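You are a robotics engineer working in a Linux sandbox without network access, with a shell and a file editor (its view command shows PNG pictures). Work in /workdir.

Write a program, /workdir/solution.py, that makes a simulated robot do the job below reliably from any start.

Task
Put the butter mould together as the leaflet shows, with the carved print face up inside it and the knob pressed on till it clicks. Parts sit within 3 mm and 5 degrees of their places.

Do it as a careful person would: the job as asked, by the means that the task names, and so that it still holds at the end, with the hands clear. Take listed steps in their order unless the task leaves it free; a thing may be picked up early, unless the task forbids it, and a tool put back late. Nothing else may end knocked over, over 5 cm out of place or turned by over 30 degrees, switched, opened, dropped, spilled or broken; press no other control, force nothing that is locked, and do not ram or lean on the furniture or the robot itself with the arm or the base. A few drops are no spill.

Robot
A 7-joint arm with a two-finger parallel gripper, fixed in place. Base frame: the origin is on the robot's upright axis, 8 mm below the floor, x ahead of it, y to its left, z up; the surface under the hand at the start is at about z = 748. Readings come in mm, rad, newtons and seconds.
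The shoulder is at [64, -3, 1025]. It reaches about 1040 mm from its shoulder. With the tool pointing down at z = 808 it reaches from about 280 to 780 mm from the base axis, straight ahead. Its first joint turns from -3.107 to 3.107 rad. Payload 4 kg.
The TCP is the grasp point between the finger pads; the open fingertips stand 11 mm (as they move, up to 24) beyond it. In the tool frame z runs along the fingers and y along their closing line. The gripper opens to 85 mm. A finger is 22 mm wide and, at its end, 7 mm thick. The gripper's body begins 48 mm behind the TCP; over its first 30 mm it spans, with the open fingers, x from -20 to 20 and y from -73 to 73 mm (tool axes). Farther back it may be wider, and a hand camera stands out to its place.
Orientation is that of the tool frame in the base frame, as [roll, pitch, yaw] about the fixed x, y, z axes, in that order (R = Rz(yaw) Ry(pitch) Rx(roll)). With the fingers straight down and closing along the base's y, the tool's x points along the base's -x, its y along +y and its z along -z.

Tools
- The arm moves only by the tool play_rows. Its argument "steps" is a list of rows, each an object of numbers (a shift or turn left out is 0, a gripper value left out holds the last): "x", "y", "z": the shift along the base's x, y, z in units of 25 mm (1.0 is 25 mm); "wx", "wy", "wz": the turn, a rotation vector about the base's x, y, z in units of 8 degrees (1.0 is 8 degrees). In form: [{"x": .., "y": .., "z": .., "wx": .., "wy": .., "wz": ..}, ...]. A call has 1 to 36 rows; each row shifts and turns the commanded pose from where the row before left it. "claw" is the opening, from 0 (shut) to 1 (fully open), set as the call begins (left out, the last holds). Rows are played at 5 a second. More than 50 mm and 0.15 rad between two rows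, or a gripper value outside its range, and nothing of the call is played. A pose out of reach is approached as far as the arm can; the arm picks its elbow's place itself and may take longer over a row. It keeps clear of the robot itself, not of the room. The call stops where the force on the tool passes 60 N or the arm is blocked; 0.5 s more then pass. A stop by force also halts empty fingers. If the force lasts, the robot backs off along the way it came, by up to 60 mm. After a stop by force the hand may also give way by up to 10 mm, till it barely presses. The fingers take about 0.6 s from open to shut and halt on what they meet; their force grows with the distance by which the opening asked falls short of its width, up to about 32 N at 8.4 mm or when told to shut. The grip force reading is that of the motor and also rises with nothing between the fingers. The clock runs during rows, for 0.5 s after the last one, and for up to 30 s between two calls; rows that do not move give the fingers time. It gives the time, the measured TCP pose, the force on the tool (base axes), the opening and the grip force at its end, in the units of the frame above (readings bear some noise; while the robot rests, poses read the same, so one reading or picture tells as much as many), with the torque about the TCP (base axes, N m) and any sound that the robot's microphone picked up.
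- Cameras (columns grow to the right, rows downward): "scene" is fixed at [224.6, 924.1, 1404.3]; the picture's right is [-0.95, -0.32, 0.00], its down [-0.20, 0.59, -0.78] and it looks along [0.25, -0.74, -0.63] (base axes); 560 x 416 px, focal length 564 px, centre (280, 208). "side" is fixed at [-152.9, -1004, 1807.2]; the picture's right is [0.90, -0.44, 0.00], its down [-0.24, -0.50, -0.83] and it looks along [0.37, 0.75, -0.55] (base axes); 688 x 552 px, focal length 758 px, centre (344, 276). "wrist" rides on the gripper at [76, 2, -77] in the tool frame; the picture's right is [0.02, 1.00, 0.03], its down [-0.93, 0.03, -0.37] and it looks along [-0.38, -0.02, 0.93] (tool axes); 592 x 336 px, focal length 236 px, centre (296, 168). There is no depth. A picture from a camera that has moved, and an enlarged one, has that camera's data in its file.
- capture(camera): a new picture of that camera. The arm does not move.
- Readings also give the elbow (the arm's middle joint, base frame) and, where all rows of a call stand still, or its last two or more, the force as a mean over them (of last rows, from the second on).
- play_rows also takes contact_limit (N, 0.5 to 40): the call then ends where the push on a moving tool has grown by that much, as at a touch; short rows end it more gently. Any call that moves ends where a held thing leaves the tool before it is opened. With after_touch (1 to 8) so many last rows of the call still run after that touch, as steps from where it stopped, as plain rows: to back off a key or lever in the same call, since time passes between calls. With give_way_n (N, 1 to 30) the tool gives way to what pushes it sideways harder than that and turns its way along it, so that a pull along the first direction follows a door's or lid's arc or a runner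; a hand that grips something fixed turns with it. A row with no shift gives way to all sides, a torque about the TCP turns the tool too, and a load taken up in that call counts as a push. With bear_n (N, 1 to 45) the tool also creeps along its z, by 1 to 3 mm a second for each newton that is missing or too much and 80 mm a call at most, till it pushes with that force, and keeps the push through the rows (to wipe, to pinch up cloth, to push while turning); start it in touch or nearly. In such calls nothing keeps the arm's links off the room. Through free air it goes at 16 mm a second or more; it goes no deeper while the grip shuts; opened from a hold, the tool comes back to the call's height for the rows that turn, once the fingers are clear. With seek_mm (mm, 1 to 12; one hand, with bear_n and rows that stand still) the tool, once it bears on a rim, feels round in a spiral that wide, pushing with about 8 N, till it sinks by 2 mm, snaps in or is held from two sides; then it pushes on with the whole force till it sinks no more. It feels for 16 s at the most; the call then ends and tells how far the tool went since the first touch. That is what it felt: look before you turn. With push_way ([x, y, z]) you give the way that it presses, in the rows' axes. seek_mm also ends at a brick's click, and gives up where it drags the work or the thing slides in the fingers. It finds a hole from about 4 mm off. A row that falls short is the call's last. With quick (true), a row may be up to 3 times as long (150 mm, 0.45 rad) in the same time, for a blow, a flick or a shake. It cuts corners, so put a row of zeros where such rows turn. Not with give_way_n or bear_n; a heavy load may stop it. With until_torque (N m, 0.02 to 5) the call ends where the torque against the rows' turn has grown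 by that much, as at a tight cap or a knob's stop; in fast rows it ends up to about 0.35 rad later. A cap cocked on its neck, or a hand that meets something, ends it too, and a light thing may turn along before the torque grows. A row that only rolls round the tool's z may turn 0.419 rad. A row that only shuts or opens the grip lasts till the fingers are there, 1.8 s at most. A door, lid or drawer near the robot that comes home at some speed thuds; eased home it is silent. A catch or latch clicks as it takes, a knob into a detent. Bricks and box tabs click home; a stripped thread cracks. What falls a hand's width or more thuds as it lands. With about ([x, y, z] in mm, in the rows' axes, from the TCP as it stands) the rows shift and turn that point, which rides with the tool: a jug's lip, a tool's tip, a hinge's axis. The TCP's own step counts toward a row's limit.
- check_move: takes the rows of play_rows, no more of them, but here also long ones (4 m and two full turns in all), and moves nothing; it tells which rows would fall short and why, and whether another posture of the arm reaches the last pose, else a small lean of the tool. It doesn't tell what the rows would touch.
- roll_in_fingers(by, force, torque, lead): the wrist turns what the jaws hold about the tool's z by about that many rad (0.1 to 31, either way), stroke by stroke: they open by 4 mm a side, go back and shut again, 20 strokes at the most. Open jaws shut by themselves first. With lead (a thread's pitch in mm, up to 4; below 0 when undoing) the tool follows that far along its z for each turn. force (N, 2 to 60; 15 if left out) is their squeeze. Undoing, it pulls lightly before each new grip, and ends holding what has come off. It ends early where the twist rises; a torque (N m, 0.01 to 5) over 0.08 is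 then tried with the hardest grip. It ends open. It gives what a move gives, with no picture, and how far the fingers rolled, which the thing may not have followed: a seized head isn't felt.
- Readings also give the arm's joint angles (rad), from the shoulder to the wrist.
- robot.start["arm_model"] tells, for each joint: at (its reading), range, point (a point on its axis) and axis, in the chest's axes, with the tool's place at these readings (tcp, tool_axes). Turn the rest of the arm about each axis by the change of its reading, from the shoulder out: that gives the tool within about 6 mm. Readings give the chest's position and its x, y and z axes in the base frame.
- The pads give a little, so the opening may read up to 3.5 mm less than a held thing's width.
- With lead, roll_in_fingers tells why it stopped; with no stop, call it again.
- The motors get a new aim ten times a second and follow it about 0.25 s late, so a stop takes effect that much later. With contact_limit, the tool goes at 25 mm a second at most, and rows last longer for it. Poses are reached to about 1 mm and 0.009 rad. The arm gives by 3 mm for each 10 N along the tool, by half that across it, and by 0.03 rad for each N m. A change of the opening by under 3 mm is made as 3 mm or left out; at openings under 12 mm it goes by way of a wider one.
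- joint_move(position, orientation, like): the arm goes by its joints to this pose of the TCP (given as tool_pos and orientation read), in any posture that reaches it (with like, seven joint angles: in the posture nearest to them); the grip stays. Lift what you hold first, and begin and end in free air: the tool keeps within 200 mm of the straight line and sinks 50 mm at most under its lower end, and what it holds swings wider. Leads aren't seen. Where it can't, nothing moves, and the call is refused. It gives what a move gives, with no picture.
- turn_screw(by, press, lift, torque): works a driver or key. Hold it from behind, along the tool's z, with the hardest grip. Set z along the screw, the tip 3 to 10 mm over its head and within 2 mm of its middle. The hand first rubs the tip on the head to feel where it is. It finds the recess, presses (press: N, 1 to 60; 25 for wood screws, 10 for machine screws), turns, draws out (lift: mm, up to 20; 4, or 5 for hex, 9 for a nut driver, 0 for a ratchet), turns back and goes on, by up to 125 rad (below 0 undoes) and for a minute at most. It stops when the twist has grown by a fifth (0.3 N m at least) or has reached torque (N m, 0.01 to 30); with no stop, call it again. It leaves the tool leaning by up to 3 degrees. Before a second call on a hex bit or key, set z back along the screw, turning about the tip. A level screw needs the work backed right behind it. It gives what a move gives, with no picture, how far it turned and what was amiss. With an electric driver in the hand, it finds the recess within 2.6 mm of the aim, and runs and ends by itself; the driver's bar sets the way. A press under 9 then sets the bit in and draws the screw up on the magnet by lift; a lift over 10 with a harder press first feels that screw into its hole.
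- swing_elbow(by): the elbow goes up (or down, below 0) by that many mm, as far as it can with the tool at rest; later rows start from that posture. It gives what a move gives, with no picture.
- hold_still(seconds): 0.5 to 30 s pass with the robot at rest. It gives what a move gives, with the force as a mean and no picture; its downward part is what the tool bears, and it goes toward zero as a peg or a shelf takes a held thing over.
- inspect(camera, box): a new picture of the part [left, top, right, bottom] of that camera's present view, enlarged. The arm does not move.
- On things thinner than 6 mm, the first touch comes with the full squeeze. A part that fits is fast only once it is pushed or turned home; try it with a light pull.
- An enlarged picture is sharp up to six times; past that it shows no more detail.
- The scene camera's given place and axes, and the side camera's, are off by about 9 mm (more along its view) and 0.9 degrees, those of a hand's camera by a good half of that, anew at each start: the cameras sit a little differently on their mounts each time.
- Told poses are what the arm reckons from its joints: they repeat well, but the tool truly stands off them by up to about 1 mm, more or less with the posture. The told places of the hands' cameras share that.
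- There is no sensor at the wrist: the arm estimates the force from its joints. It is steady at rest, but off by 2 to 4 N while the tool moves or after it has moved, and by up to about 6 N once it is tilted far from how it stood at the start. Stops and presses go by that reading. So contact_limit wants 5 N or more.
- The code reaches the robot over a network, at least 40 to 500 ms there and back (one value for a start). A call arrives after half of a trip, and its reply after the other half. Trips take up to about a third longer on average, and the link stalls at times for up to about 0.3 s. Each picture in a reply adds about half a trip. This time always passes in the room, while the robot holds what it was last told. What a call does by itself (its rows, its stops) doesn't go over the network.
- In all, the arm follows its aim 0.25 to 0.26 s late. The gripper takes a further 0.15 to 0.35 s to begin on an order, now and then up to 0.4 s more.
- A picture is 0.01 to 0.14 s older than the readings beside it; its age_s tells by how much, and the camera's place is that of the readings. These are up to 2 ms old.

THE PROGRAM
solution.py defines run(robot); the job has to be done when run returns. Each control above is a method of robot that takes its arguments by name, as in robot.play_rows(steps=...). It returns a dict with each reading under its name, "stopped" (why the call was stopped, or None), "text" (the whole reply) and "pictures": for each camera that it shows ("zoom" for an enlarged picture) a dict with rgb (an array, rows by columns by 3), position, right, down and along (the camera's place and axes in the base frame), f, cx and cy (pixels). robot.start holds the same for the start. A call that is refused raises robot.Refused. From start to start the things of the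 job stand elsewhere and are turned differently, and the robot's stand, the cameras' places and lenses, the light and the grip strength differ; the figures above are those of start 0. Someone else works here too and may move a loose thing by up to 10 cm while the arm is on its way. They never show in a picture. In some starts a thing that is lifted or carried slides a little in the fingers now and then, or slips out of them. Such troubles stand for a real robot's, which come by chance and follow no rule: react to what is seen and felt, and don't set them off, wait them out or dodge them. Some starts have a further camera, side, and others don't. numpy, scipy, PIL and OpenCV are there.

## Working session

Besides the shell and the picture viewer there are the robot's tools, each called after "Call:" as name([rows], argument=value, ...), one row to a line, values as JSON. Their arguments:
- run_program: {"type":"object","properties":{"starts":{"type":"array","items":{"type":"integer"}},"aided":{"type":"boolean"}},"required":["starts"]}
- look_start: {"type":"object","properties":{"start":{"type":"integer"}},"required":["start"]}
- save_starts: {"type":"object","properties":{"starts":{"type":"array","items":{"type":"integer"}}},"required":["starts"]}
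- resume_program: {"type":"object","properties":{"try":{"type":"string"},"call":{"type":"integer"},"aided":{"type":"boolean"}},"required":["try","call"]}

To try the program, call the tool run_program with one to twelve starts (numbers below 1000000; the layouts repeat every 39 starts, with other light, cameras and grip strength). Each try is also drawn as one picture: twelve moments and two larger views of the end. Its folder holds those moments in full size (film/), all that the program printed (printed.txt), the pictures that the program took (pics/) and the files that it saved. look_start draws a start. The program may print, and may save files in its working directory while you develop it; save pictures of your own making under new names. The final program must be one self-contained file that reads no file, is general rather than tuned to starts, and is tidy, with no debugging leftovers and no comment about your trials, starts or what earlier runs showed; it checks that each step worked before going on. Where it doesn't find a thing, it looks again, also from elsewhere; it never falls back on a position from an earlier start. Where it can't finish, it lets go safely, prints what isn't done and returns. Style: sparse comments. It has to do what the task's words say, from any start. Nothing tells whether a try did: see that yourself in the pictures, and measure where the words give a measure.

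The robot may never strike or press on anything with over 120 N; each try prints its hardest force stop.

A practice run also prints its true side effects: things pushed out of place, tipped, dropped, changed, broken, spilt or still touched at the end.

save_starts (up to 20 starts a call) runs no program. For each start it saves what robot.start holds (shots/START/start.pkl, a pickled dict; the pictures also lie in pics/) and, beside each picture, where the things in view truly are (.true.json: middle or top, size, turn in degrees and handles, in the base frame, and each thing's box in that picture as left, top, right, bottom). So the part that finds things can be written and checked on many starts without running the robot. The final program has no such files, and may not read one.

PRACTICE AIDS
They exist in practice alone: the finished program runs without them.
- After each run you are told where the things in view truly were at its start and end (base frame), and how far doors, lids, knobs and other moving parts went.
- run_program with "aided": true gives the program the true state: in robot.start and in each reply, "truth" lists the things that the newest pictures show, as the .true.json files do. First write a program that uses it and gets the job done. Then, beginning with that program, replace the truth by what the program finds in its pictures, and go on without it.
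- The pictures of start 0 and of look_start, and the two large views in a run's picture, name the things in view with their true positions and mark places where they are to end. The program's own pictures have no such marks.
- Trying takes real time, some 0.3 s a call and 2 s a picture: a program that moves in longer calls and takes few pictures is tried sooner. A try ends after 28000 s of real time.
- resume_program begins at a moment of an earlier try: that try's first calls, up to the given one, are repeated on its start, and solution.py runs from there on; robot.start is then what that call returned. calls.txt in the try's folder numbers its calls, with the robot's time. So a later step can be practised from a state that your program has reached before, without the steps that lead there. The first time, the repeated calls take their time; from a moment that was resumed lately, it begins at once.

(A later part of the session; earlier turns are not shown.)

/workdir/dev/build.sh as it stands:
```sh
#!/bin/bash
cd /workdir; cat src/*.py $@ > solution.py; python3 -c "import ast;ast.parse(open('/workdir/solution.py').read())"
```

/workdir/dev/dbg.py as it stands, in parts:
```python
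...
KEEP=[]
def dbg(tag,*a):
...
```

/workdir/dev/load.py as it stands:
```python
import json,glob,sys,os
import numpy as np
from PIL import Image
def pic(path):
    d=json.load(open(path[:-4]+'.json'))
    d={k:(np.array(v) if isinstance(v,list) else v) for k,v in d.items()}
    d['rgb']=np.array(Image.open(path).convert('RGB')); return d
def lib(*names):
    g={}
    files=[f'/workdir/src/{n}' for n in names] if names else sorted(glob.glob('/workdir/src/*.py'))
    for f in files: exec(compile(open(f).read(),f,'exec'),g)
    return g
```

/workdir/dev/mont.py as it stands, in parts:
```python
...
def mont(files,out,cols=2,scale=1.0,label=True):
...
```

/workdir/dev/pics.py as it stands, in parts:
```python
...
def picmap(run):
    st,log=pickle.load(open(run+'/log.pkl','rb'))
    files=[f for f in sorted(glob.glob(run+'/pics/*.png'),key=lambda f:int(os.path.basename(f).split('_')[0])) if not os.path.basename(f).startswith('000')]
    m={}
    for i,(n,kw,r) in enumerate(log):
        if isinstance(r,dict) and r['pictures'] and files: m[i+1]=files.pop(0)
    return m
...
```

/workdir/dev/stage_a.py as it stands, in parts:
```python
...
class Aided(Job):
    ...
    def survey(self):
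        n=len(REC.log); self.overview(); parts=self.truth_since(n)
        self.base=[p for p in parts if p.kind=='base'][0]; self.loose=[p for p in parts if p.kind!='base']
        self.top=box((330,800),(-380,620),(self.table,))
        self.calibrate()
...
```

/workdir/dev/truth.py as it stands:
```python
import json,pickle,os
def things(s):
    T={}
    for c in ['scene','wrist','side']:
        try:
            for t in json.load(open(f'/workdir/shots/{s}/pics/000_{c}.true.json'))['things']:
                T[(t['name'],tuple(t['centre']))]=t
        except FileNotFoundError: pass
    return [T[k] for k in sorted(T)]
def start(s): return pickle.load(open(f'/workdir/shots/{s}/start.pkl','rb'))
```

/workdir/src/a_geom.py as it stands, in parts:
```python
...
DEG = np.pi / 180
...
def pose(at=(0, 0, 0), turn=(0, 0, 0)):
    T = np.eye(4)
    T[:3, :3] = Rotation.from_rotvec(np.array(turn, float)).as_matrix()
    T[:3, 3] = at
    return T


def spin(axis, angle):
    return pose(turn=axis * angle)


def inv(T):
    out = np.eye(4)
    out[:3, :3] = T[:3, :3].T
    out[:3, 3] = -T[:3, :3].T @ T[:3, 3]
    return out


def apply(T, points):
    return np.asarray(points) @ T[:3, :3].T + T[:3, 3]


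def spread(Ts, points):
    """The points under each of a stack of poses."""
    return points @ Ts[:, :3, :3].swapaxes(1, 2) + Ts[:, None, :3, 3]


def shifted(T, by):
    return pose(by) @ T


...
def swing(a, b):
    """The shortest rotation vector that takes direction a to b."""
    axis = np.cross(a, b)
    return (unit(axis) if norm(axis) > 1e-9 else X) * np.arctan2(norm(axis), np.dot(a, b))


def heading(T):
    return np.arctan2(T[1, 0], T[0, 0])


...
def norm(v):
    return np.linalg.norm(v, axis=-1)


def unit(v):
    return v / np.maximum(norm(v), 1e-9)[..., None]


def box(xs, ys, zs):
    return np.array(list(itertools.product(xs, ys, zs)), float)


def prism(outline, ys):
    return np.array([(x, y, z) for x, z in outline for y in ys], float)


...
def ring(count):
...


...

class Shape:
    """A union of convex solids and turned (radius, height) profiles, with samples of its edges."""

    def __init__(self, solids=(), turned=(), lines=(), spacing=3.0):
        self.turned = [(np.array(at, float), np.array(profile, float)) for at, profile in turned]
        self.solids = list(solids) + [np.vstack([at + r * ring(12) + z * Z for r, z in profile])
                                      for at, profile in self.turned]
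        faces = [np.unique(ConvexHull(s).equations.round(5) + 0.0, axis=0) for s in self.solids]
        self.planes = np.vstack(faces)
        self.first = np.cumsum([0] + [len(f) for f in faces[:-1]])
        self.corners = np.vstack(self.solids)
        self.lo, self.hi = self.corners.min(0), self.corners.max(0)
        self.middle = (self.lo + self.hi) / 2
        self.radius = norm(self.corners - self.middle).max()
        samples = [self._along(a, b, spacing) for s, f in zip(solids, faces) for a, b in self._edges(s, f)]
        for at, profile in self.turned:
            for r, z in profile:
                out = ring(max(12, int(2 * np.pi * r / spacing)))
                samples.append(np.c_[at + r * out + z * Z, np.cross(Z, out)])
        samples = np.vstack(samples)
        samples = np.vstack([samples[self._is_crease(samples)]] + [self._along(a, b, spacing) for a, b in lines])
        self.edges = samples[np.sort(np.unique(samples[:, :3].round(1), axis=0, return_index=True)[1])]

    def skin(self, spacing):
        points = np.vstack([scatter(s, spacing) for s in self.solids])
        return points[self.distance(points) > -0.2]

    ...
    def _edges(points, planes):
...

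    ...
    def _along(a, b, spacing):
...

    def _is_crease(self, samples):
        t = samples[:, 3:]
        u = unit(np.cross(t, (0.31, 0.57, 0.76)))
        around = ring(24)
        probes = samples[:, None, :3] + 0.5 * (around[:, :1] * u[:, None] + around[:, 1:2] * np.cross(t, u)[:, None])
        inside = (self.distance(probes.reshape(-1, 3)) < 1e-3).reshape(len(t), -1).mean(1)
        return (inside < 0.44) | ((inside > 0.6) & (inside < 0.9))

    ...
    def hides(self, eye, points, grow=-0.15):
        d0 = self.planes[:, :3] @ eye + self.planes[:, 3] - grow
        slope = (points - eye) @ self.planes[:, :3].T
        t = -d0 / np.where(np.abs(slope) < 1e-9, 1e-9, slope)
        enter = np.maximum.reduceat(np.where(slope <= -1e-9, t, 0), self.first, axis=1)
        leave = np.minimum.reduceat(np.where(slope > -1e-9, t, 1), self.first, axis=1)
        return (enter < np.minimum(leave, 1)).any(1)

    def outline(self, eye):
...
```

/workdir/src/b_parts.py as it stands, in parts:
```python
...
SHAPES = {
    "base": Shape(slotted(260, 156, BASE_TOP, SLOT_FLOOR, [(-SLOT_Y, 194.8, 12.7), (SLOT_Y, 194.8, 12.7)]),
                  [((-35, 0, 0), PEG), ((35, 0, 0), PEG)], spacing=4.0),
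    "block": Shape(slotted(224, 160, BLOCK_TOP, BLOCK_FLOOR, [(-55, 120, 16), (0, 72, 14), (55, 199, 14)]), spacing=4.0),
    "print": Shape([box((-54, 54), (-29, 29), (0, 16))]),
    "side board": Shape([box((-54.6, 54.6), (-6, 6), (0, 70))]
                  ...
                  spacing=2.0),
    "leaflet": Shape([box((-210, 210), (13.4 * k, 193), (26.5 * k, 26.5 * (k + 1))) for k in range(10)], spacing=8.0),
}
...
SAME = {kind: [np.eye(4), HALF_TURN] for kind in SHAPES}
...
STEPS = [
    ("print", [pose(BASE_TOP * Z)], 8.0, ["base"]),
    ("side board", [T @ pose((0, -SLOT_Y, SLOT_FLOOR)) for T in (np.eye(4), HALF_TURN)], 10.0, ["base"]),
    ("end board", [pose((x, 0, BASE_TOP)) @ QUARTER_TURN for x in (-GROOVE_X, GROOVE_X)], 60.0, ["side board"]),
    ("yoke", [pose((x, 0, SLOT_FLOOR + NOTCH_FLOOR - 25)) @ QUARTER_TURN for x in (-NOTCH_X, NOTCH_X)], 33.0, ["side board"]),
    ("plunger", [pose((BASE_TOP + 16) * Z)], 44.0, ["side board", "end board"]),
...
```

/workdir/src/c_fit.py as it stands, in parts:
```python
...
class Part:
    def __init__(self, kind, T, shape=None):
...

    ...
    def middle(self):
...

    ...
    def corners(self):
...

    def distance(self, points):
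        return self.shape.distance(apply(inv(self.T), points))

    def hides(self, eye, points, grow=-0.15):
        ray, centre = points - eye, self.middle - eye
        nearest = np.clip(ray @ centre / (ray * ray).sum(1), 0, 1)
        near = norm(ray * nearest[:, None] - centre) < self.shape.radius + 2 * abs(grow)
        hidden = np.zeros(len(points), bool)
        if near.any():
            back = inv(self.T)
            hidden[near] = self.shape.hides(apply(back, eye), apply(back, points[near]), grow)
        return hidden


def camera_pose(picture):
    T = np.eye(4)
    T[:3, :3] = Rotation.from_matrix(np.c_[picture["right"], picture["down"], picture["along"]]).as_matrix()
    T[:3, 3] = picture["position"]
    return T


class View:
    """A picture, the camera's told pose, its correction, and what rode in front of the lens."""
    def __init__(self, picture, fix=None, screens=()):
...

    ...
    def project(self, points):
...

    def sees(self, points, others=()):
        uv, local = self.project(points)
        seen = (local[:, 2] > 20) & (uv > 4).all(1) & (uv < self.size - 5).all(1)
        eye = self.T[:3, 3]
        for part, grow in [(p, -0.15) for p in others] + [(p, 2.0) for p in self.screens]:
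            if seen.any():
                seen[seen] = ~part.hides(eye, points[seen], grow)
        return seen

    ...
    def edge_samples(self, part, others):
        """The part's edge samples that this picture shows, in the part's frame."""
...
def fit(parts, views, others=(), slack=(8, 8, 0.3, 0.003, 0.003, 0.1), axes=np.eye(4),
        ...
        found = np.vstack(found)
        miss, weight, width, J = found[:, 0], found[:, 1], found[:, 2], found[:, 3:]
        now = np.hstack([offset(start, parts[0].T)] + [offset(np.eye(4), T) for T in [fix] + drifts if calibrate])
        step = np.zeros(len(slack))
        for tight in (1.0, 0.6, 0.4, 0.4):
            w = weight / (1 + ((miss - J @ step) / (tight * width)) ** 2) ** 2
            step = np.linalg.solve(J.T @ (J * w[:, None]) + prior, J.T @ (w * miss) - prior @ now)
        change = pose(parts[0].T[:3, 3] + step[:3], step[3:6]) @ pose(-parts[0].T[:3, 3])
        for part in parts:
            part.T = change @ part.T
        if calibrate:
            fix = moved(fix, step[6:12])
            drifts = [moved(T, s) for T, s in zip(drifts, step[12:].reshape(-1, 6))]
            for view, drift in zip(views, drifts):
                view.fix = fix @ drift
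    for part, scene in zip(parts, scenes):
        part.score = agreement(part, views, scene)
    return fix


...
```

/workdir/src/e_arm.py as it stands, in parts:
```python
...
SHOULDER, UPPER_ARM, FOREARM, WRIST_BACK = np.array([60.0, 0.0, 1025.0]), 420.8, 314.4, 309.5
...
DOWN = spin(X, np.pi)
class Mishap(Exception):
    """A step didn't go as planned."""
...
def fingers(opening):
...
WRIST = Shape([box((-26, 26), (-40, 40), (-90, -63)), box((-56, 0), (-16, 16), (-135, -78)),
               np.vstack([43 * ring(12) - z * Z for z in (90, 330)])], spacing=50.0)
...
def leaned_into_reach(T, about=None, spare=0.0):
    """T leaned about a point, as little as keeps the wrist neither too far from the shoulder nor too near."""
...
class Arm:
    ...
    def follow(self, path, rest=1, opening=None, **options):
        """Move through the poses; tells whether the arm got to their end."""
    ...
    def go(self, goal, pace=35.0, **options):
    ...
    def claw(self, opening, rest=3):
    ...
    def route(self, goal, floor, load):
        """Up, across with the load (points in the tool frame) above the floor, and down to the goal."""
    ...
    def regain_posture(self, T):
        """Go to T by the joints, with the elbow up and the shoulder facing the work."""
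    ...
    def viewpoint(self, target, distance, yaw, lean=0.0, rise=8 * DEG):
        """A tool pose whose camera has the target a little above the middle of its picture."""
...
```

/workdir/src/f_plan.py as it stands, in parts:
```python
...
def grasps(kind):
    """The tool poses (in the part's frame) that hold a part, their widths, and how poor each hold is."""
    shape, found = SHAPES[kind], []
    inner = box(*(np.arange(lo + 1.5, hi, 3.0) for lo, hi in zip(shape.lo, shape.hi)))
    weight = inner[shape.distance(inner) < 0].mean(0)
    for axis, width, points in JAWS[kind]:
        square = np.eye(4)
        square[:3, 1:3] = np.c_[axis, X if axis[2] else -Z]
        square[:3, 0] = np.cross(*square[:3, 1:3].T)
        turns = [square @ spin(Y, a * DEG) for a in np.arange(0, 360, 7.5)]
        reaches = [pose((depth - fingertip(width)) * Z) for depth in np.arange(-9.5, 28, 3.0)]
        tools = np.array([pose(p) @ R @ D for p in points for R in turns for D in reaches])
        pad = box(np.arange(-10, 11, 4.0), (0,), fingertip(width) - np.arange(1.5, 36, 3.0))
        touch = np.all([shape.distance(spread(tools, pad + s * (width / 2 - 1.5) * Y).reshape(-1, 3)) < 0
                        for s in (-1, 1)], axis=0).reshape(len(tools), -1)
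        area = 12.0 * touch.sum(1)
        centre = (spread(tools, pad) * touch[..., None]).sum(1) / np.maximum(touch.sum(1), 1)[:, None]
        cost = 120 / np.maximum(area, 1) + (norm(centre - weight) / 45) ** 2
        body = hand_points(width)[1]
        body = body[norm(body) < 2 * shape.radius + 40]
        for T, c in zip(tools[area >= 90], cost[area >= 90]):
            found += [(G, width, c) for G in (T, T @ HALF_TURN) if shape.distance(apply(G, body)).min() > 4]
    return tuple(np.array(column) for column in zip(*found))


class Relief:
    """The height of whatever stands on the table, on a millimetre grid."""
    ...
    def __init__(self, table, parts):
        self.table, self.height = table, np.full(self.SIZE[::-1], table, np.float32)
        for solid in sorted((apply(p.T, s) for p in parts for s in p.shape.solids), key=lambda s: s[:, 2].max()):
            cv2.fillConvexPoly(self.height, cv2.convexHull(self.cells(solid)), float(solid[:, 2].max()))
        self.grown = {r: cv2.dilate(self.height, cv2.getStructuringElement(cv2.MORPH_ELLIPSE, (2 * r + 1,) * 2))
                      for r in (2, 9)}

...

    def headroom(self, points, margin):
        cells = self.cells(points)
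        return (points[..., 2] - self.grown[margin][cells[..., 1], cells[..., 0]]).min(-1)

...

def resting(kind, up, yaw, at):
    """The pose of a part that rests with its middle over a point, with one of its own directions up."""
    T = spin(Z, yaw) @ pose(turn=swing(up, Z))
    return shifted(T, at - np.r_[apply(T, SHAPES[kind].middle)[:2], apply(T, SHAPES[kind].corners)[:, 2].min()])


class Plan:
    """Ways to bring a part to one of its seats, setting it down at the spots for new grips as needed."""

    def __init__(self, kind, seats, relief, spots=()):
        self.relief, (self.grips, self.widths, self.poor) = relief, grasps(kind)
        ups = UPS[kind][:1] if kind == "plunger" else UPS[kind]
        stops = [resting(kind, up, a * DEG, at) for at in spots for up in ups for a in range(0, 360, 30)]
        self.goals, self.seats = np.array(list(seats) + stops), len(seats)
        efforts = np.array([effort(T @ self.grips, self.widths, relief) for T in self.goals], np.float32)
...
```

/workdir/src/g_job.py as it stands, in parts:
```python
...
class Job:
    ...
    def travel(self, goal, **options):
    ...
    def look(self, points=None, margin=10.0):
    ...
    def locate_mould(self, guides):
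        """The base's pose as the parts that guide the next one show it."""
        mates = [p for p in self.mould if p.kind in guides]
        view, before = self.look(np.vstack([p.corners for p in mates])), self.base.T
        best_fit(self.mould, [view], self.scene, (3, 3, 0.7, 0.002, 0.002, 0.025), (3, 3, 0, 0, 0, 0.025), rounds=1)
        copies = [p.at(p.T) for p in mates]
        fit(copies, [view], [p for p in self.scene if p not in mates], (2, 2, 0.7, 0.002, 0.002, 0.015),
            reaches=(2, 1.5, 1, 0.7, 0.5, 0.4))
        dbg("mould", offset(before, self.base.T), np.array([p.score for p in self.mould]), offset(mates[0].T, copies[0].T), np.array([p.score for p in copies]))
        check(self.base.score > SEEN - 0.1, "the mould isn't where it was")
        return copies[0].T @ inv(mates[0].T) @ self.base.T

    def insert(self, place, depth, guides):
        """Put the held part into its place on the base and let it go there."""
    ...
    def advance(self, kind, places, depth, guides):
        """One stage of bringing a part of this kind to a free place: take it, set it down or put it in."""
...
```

View /tmp/m.png

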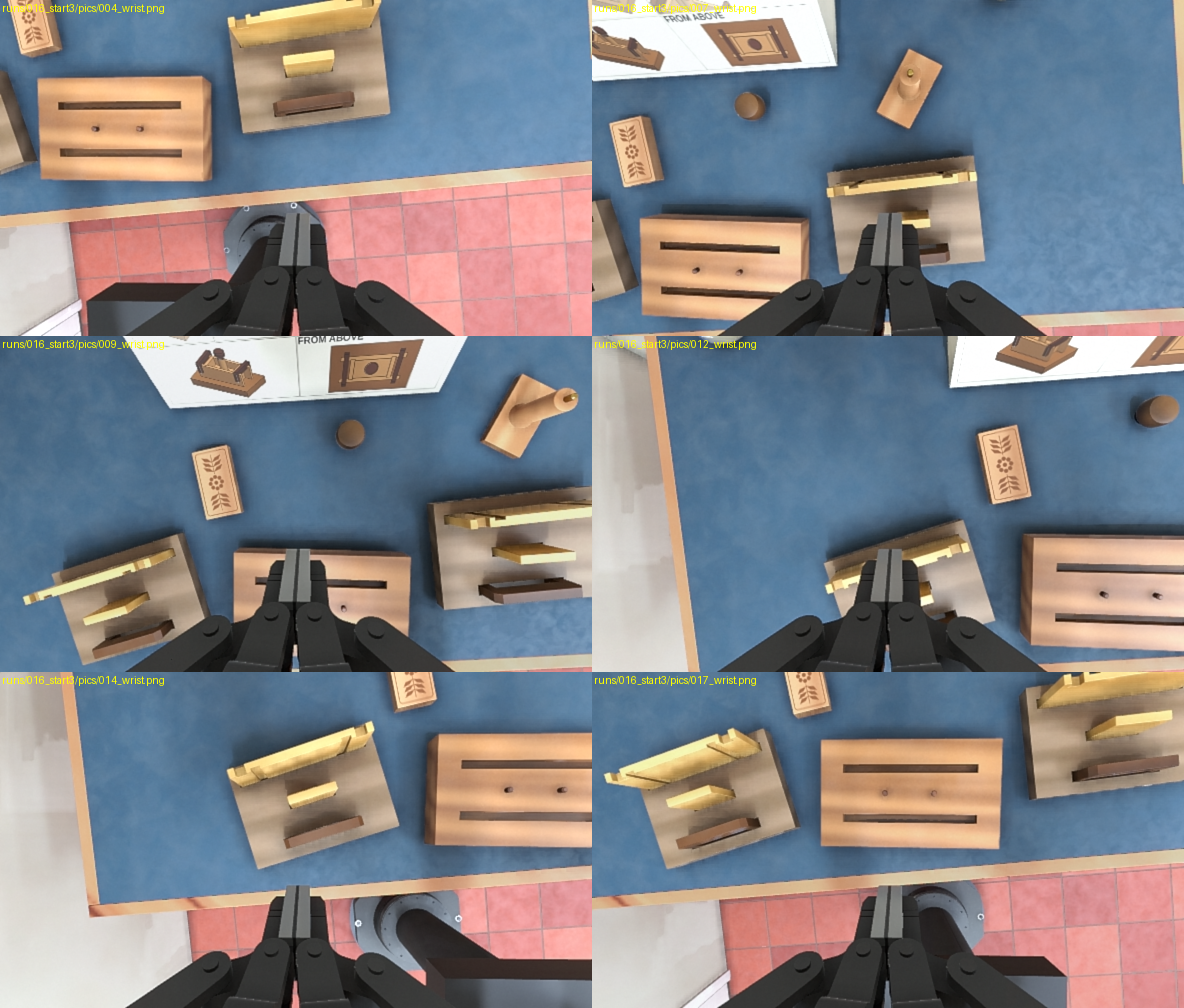

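```bash
cd /workdir && cp -r src /tmp/src_old && python3 - <<'E'
import re
p='src/a_geom.py'; s=open(p).read()
old=s[s.index("    def __init__(self, solids=(), turned=(), lines=(), spacing=3.0):"):s.index("    def skin(self, spacing):")]
new='''    def __init__(self, solids=(), turned=(), spacing=3.0):
        self.turned = [(np.array(at, float), np.array(profile, float)) for at, profile in turned]
        self.solids = list(solids) + [np.vstack([at + r * ring(12) + z * Z for r, z in profile])
                                      for at, profile in self.turned]
        self.faces = [np.unique(ConvexHull(s).equations.round(5) + 0.0, axis=0) for s in self.solids]
        self.planes = np.vstack(self.faces)
        self.first = np.cumsum([0] + [len(f) for f in self.faces[:-1]])
        self.corners = np.vstack(self.solids)
        self.lo, self.hi = self.corners.min(0), self.corners.max(0)
        self.middle = (self.lo + self.hi) / 2
        self.radius = norm(self.corners - self.middle).max()
        samples = [self._along(a, b, spacing) for s, f in zip(solids, self.faces) for a, b in self._edges(s, f)]
        for at, profile in self.turned:
            for r, z in profile:
                out = ring(max(12, int(2 * np.pi * r / spacing)))
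                samples.append(np.c_[at + r * out + z * Z, np.cross(Z, out)])
        samples = np.vstack(samples)
        samples = samples[np.sort(np.unique(samples[:, :3].round(1), axis=0, return_index=True)[1])]
        filled, inward = self._wedges(samples)
        self.edges = samples[(filled < 0.44) | ((filled > 0.6) & (filled < 0.9))]
        self.ridges = np.c_[samples, inward, np.cos(np.pi * filled)][filled < 0.44]

    @functools.lru_cache(None)
    def landmarks(self, count):
        """Well spread samples of the outer edges: point, direction, and axis and cosine of the wedge behind."""
        lines = self.ridges[:, 3:6, None] * self.ridges[:, None, 3:6]
        return self.ridges[far_apart(np.c_[self.ridges[:, :3], 12 * lines.reshape(-1, 9)], count)]

    @functools.cached_property
    def core(self):
        """Points that fill the shape."""
        points = box(*(np.linspace(lo + 2.5, hi - 2.5, int(min((hi - lo) / 3, 30))) for lo, hi in zip(self.lo, self.hi)))
        return points[self.distance(points) < -1.5]

'''
s=s.replace(old,new)
old=s[s.index("    def _is_crease"):s.index("    def distance(self, points):")]
new='''    def _wedges(self, samples):
        """How much of the space round each edge sample the shape fills, and in which direction."""
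        t = samples[:, 3:]
        u = unit(np.cross(t, (0.31, 0.57, 0.76)))
        around = ring(24)[:, :1] * u[:, None] + ring(24)[:, 1:2] * np.cross(t, u)[:, None]
        inside = (self.distance((samples[:, None, :3] + 0.5 * around).reshape(-1, 3)) < 1e-3).reshape(len(t), -1)
        return inside.mean(1), unit((around * inside[..., None]).sum(1))

'''
s=s.replace(old,new)
s=s.replace('''    def hides(self, eye, points, grow=-0.15):
        d0''','''    def free_way(self, eye, points, grow):
        """The share of the way from the eye to each point that lies before the shape."""
        d0''')
s=s.replace("        return (enter < np.minimum(leave, 1)).any(1)\n","        return np.where(enter < np.minimum(leave, 1), enter, 1).min(1)\n")
s=s.replace('''class Shape:''','''def far_apart(points, count):
    """The indices of so many points, each as far as can be from those before it."""
    chosen, distance = [], norm(points - points.mean(0)) + 1e6
    for _ in range(min(count, len(points))):
        chosen.append(distance.argmax())
        distance = np.minimum(distance, norm(points - points[chosen[-1]]))
    return chosen


class Shape:''')
s=s.replace('''def spin(axis, angle):''','''def poses(at, turns):
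    Ts = np.tile(np.eye(4), (len(at), 1, 1))
    Ts[:, :3, :3], Ts[:, :3, 3] = Rotation.from_rotvec(turns).as_matrix(), at
    return Ts


def spin(axis, angle):''')
open(p,'w').write(s)

p='src/c_fit.py'; s=open(p).read()
old=s[s.index("    def hides(self"):s.index("def camera_pose")]
new='''    def free_way(self, eye, points, grow=-0.15):
        ray, centre = points - eye, self.middle - eye
        nearest = np.clip(ray @ centre / (ray * ray).sum(1), 0, 1)
        near = norm(ray * nearest[:, None] - centre) < self.shape.radius + 2 * abs(grow)
        share = np.ones(len(points))
        if near.any():
            back = inv(self.T)
            share[near] = self.shape.free_way(apply(back, eye), apply(back, points[near]), grow)
        return share


'''
s=s.replace(old,new).replace("seen[seen] = ~part.hides(eye, points[seen], grow)","seen[seen] = part.free_way(eye, points[seen], grow) >= 1")
open(p,'w').write(s)
E
python3 - <<'E'
import sys; sys.path.insert(0,'/workdir/dev')
from truth import *
for s in (0,3,12,21):
    print(s,[(t['name'],t['centre'],t['size'],t['yaw']) for t in things(s) if t['name'] not in ('mould base','carved print','dark yoke','butter plunger','plunger knob','draining block','side board','end board')])
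print(things(0)[0])
E
```

```text
0 []
3 []
12 []
21 []
{'name': 'butter plunger', 'centre': [634.0, -4.0, 791.0], 'size': [108.0, 58.0, 87.0], 'yaw': -96.0, 'tilt': 0, 'foot_top_z': [748.0, 835.0], 'box': [451, 330, 499, 382]}
```

```bash
cd /workdir && cat > src/d_find.py <<'E'


# ---------------------------------------------------------------- searching pictures for parts

DIRECTIONS, COARSE = 8, 3


class Clues:
    """The edges in a view that no known part explains, and how far one sees past the known parts."""

    def __init__(self, view, known=()):
        self.view, image = view, view.image
        level = cv2.GaussianBlur(image.mean(2), (0, 0), 1.5)
        slopes = [cv2.Sobel(image, cv2.CV_32F, *order) / (8 * level[..., None] + 640) for order in ((1, 0), (0, 1))]
        xx, xy, yy = ((a * b).sum(2) for a, b in itertools.combinations_with_replacement(slopes, 2))
        angle = np.arctan2(2 * xy, xx - yy) / 2
        dx, dy = (np.int16(1000 * np.sqrt(xx + yy) * f(angle)) for f in (np.cos, np.sin))
        self.edges = cv2.Canny(dx, dy, 16, 30, L2gradient=True)
        self.direction = (angle / np.pi + 0.5) * DIRECTIONS
        self.blue = np.uint8(image[..., 2] > 1.12 * image[..., 0] + 6)
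        self.bare = cv2.distanceTransform(self.blue, cv2.DIST_L2, 3)
        uv = np.stack(np.meshgrid(*(np.arange(1, n + COARSE, COARSE) for n in view.size)), -1)
        self.depth = np.full(uv.shape[:2], 2000.0)
        self.rays = view.rays(uv.reshape(-1, 2)) * 2000
        for screen in view.screens:
            self.explain([screen], grow=3.0)
        self.explain(known)

    def explain(self, parts, grow=-0.15):
        view, eye = self.view, self.view.T[:3, 3]
        for part in parts:
            self.depth = np.minimum(self.depth, 2000 * part.free_way(eye, eye + self.rays, grow).reshape(self.depth.shape))
        for part in parts:
            samples = view.edge_samples(part, [p for p in parts if p is not part])
            ends = [view.project(apply(part.T, samples[:, :3] + s * samples[:, 3:]))[0] for s in (-2, 2)]
            cv2.polylines(self.edges, np.int32(np.stack(ends, 1).round()), False, 0, 3)
        self.__dict__.pop("to_edge", None)

    @functools.cached_property
    def to_edge(self):
        """For each direction, every pixel's distance to an edge that runs that way."""
        apart = (np.abs((self.direction - k + DIRECTIONS / 2) % DIRECTIONS - DIRECTIONS / 2) for k in range(DIRECTIONS))
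        return np.array([cv2.distanceTransform(np.uint8((self.edges == 0) | (d > 0.85)), cv2.DIST_L2, 3) for d in apart])

    def locate(self, local):
        """The pixels of points in the camera's frame, their scale, and whether they can be seen."""
        scale = self.view.f / np.maximum(local[2], 1)
        u, v = (np.int32(local[i] * scale + np.float32(self.view.centre[i] + 0.5)) for i in (0, 1))
        seen = (local[2] > 20) & (u > 1) & (v > 1) & (u < self.view.size[0] - 2) & (v < self.view.size[1] - 2)
        u, v = u * seen, v * seen
        return u, v, scale, seen & (local[2] < self.depth[v // COARSE, u // COARSE] + 5)

    def carves(self, points, tolerance):
        """Whether the bare table shows through each point, and whether the point is in sight at all."""
        u, v, scale, seen = self.locate(np.moveaxis(np.float32(apply(inv(self.view.T), points)), -1, 0))
        return seen & (self.bare[v, u] > 1.5 + tolerance * scale), seen

    def tally(self, marks, Ts, tolerance):
        """For each pose, how many of the landmarks meet an edge, and how many are in sight."""
        local, marks = np.float32(inv(self.view.T) @ Ts), np.float32(marks)
        at, along, inward, wedge = marks[:, :3], marks[:, 3:6], marks[:, 6:9], marks[:, 9]
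        turn = local[:, :3, :3].swapaxes(0, 1)
        points, run = turn @ at.T + local[:, :3, 3].T[..., None], turn @ along.T
        u, v, scale, seen = self.locate(points)
        aside = np.sqrt(np.maximum((points * points).sum(0) - (points * run).sum(0) ** 2, 0))
        seen &= -(points * (turn @ inward.T)).sum(0) < wedge * aside
        du, dv = run[:2] * points[2] - points[:2] * run[2]
        seen &= du * du + dv * dv > (0.3 * points[2]) ** 2
        way = np.int32(np.arctan2(dv, du) * np.float32(DIRECTIONS / np.pi) + np.float32(DIRECTIONS + 0.5)) % DIRECTIONS
        near = np.maximum(1 - (self.to_edge[way, v, u] / (1.5 + tolerance * scale)) ** 2, 0)
        return (np.where(self.bare[v, u] > 2 + tolerance * scale, -1, near) * seen).sum(1), seen.sum(1)


def rate(shape, Ts, clues, tolerance, count=80):
    """A rough rating, up to 1, of how well each pose explains the clues."""
    marks, found, total = shape.landmarks(count), np.zeros(len(Ts)), np.full(len(Ts), 0.2 * count)
    middles = spread(Ts, shape.middle[None])[:, 0]
    for clue in clues:
        uv, local = clue.view.project(middles)
        beyond = np.maximum(-uv, uv - clue.view.size).max(1) * np.maximum(local[:, 2], 1) / clue.view.f
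        shown = np.flatnonzero(beyond < shape.radius)
        for rows in np.array_split(shown, len(shown) // 1000 + 1):
            met, seen = clue.tally(marks, Ts[rows], tolerance)
            found[rows] += met
            total[rows] += seen
    return found / total


def distinct_best(shape, Ts, rating, count, cell):
    """The best poses, with no two in the same cell of places."""
    order = np.argsort(-rating)[:40 * count]
    corners = spread(Ts[order], box(*zip(shape.lo, shape.hi)))
    keys = np.round(np.c_[corners.mean(1), corners.std(1), (corners[..., 0] * corners[..., 1]).mean(1)
                          / shape.radius - corners[..., 0].mean(1) * corners[..., 1].mean(1) / shape.radius] / cell)
    return Ts[order[np.sort(np.unique(keys, axis=0, return_index=True)[1])[:count]]]


def sift(shape, seeds, clues, freedom, stages, axes=np.eye(4)):
    """Narrow the seeds down to a few poses, shaking the best at each stage along and about the free axes."""
    chance, Ts = np.random.default_rng(0), seeds
    for k, (tolerance, keep, shakes) in enumerate(stages):
        Ts = distinct_best(shape, Ts, rate(shape, Ts, clues, tolerance, 80 if k else 40), keep, 1.2 * tolerance)
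        parents = np.repeat(Ts, shakes, axis=0)
        steps = chance.normal(size=(len(parents), 6)) * freedom * tolerance * np.repeat((0.5, 0.6 / shape.radius), 3)
        steps *= chance.choice((0.4, 1.0), (len(parents), 1))
        middles = spread(parents, shape.middle[None])[:, 0]
        parents[:, :3, 3] -= middles
        Ts = np.vstack([Ts, poses(middles + steps[:, :3] @ axes[:3, :3].T, steps[:, 3:] @ axes[:3, :3].T) @ parents])
    return Ts


def resting(kind, up, yaw, at):
    """The pose of a part that rests with its middle over a point, with one of its own directions up."""
    T = spin(Z, yaw) @ pose(turn=swing(up, Z))
    return shifted(T, at - np.r_[apply(T, SHAPES[kind].middle)[:2], apply(T, SHAPES[kind].corners)[:, 2].min()])


def laid_out(kind, ups, spots, relief, clues, step, tolerance):
    """Poses of a part laid at the spots in every heading, without those that the bare table shows through."""
    shape, found = SHAPES[kind], [np.zeros((0, 4, 4))]
    probes = shape.core[far_apart(shape.core, 24)]
    for up in ups:
        level = resting(kind, up, 0, np.zeros(3))
        weight = apply(level, shape.core[norm(shape.core - shape.middle).argmin()])
        under = np.c_[spots[:, :2], relief.under(spots)]
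        carved, seen = np.any([c.carves(under + weight[2] * Z, tolerance + norm(weight[:2])) for c in clues], axis=0)
        at = under[seen & ~carved & (under[:, 2] < relief.table + 125)]
        turn = np.pi if any(np.allclose(same[:3, :3] @ up, up) for same in SAME[kind][1:]) else 2 * np.pi
        for yaw in np.arange(0, turn, min(0.9 * step / shape.radius, 0.2)) if kind != "knob" or up[2] < 0.9 else (0,):
            Ts = poses(at * (1, 1, 0), 0 * at) @ spin(Z, yaw) @ level
            points = spread(Ts, probes)
            rise = (relief.under(points) - points[..., 2]).max(1) + apply(level, probes)[:, 2].min()
            Ts[:, 2, 3] += rise
            points[..., 2] += rise[:, None]
            kept = np.flatnonzero(rise < relief.table + 125)
            for clue in clues:
                kept = kept[~clue.carves(points[kept, :8], tolerance)[0].any(1)]
            found.append(Ts[kept])
    return np.vstack(found)
E
python3 - <<'E'
p='/workdir/src/c_fit.py'; s=open(p).read()
s=s.replace('''    def sees(self, points, others=()):''','''    def rays(self, uv):
        return np.c_[(uv - self.centre) / self.f, np.ones(len(uv))] @ self.T[:3, :3].T

    def sees(self, points, others=()):''')
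open(p,'w').write(s)
p='/workdir/src/f_plan.py'; s=open(p).read()
old=s[s.index("def resting("):s.index("class Plan:")]
s=s.replace(old,'')
old=s[s.index("        for solid in sorted("):s.index("        self.grown =")]
s=s.replace(old,'''        for part in parts:
            for solid, faces in zip(part.shape.solids, part.shape.faces):
                cells = self.cells(apply(part.T, solid))
                lo, hi = cells.min(0), cells.max(0) + 1
                inside = cv2.fillConvexPoly(np.zeros((hi - lo)[::-1], np.uint8), cv2.convexHull(cells - lo), 1)
                x, y = np.meshgrid(*(np.arange(a, b) for a, b in zip(lo + self.CORNER, hi + self.CORNER)))
                top = np.min([-(a * x + b * y + d) / c for a, b, c, d in faces @ inv(part.T) if c > 0.2], axis=0)
                patch = self.height[lo[1]:hi[1], lo[0]:hi[0]]
                np.maximum(patch, np.minimum(top, apply(part.T, solid)[:, 2].max()), out=patch, where=inside > 0)
''')
s=s.replace('''    def headroom(self''','''    def under(self, points):
        cells = self.cells(points)
        return self.height[cells[..., 1], cells[..., 0]]

    def headroom(self''')
s=s.replace('''    inner = box(*(np.arange(lo + 1.5, hi, 3.0) for lo, hi in zip(shape.lo, shape.hi)))
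    weight = inner[shape.distance(inner) < 0].mean(0)
''','''    weight = shape.core.mean(0)
''')
open(p,'w').write(s)
p='/workdir/src/b_parts.py'; s=open(p).read()
s=s.replace('''Shape([box((-210, 210), (13.4 * k, 193), (26.5 * k, 26.5 * (k + 1))) for k in range(10)], spacing=8.0)''','''Shape([prism([(0, 0), (134, 265), (193, 0)], (-210, 210))], spacing=8.0)''')
open(p,'w').write(s)
E
cat > dev/data.py <<'E'
import sys,pickle,time,glob; sys.path.insert(0,'/workdir/dev')
from load import *; from pics import picmap; from draw import overlay; from mont import mont
g=lib(); g['dbg']=lambda *a:None; globals().update(g)
np.set_printoptions(precision=3,suppress=True,linewidth=200)
NAMES={'mould base':'base','carved print':'print','dark yoke':'yoke','butter plunger':'plunger','plunger knob':'knob','draining block':'block','side board':'side board','end board':'end board'}
class Run:
    def __init__(s,name):
        s.dir='/workdir/runs/'+name; s.start,s.log=pickle.load(open(s.dir+'/log.pkl','rb')); s.map=picmap(s.dir)
        s.wrist=[n for n in s.map if s.log[n-1][1].get('camera')=='wrist']
    def state(s,n):
        r=([s.start]+[r for _,_,r in s.log[:n] if isinstance(r,dict) and 'tool_pos' in r])[-1]
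        return pose(r['tool_pos'],Rotation.from_euler('xyz',r['orientation']).as_rotvec()),r['opening'],r
    def view(s,n,fix=None,hand=True):
        T,o,_=s.state(n)
        return View(pic(s.map[n]),fix,[Part('fingers',T,fingers(2*round(min(o,86)/2))),Part('wrist',T,WRIST)] if hand else [])
    def truth(s,ns):
        return list({(t['name'],tuple(t['centre'])):t for n in ns for t in s.log[n-1][2].get('truth',[]) if t['name'] in NAMES}.values())
def true_part(t):
    p=Part(NAMES[t['name']],pose(t['centre'][:2]+t['foot_top_z'][:1],Z*t['yaw']*DEG)); p.tilt=t['tilt']
    if t['tilt']>45 and p.kind=='yoke': p.T=resting('yoke',-Y,t['yaw']*DEG,p.T[:3,3])
    return p
E
cat > /tmp/t1.py <<'E'
import sys; sys.path.insert(0,'/workdir/dev')
from data import *
r=Run('016_start3'); views=[r.view(n) for n in r.wrist[:6]]
t=time.time(); clues=[Clues(v) for v in views]; [c.to_edge for c in clues]; print(time.time()-t)
ims=[]
for c in clues[1:5]:
    im=(c.view.image*0.6).astype(np.uint8); im[c.blue>0]=(0,0,90); im[c.edges>0]=255; ims.append(im)
mont(ims,'/tmp/m.png',2)
relief=Relief(748,[])
t=time.time(); spots=box(np.arange(250,850,10.),np.arange(-500,800,10.),(0,))
seeds=laid_out('base',[Z],spots,relief,clues,12,10); print(len(seeds),time.time()-t)
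Ts=sift(SHAPES['base'],seeds,clues,(1,1,.5,0,0,1),[(14,200,10),(10,30,20),(8,4,0)]); print(time.time()-t)
for T,q in zip(Ts,rate(SHAPES['base'],Ts,clues,8)): print(T[:3,3],heading(T)/DEG,q)
print([t for t in r.truth(r.wrist[:6]) if 'base' in t['name']])
E
python3 /tmp/t1.py
```

```text
0.2906076908111572
15394 0.2704963684082031
0.43119311332702637
[453.49  117.815 747.35 ] 88.79827046359298 0.7323182606868607
[452.506 120.431 746.63 ] 87.67952703148315 0.7302014032999674
[456.266 120.208 748.661] 88.3583948932762 0.6855716979760917
[451.012 123.299 746.902] 85.91472889560697 0.6850763472957887
[{'name': 'mould base', 'centre': [450.0, 115.0, 760.0], 'size': [260.0, 156.0, 44.0], 'yaw': -92.0, 'tilt': 0, 'foot_top_z': [738.0, 782.0]}]
```

View /tmp/m.png

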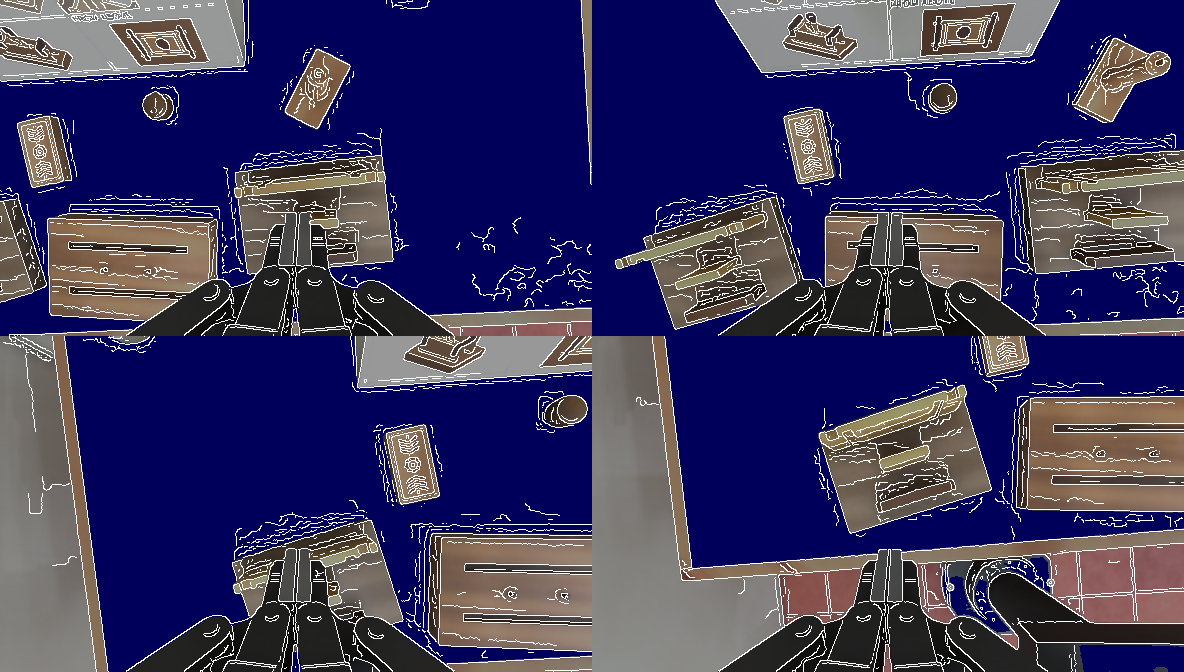

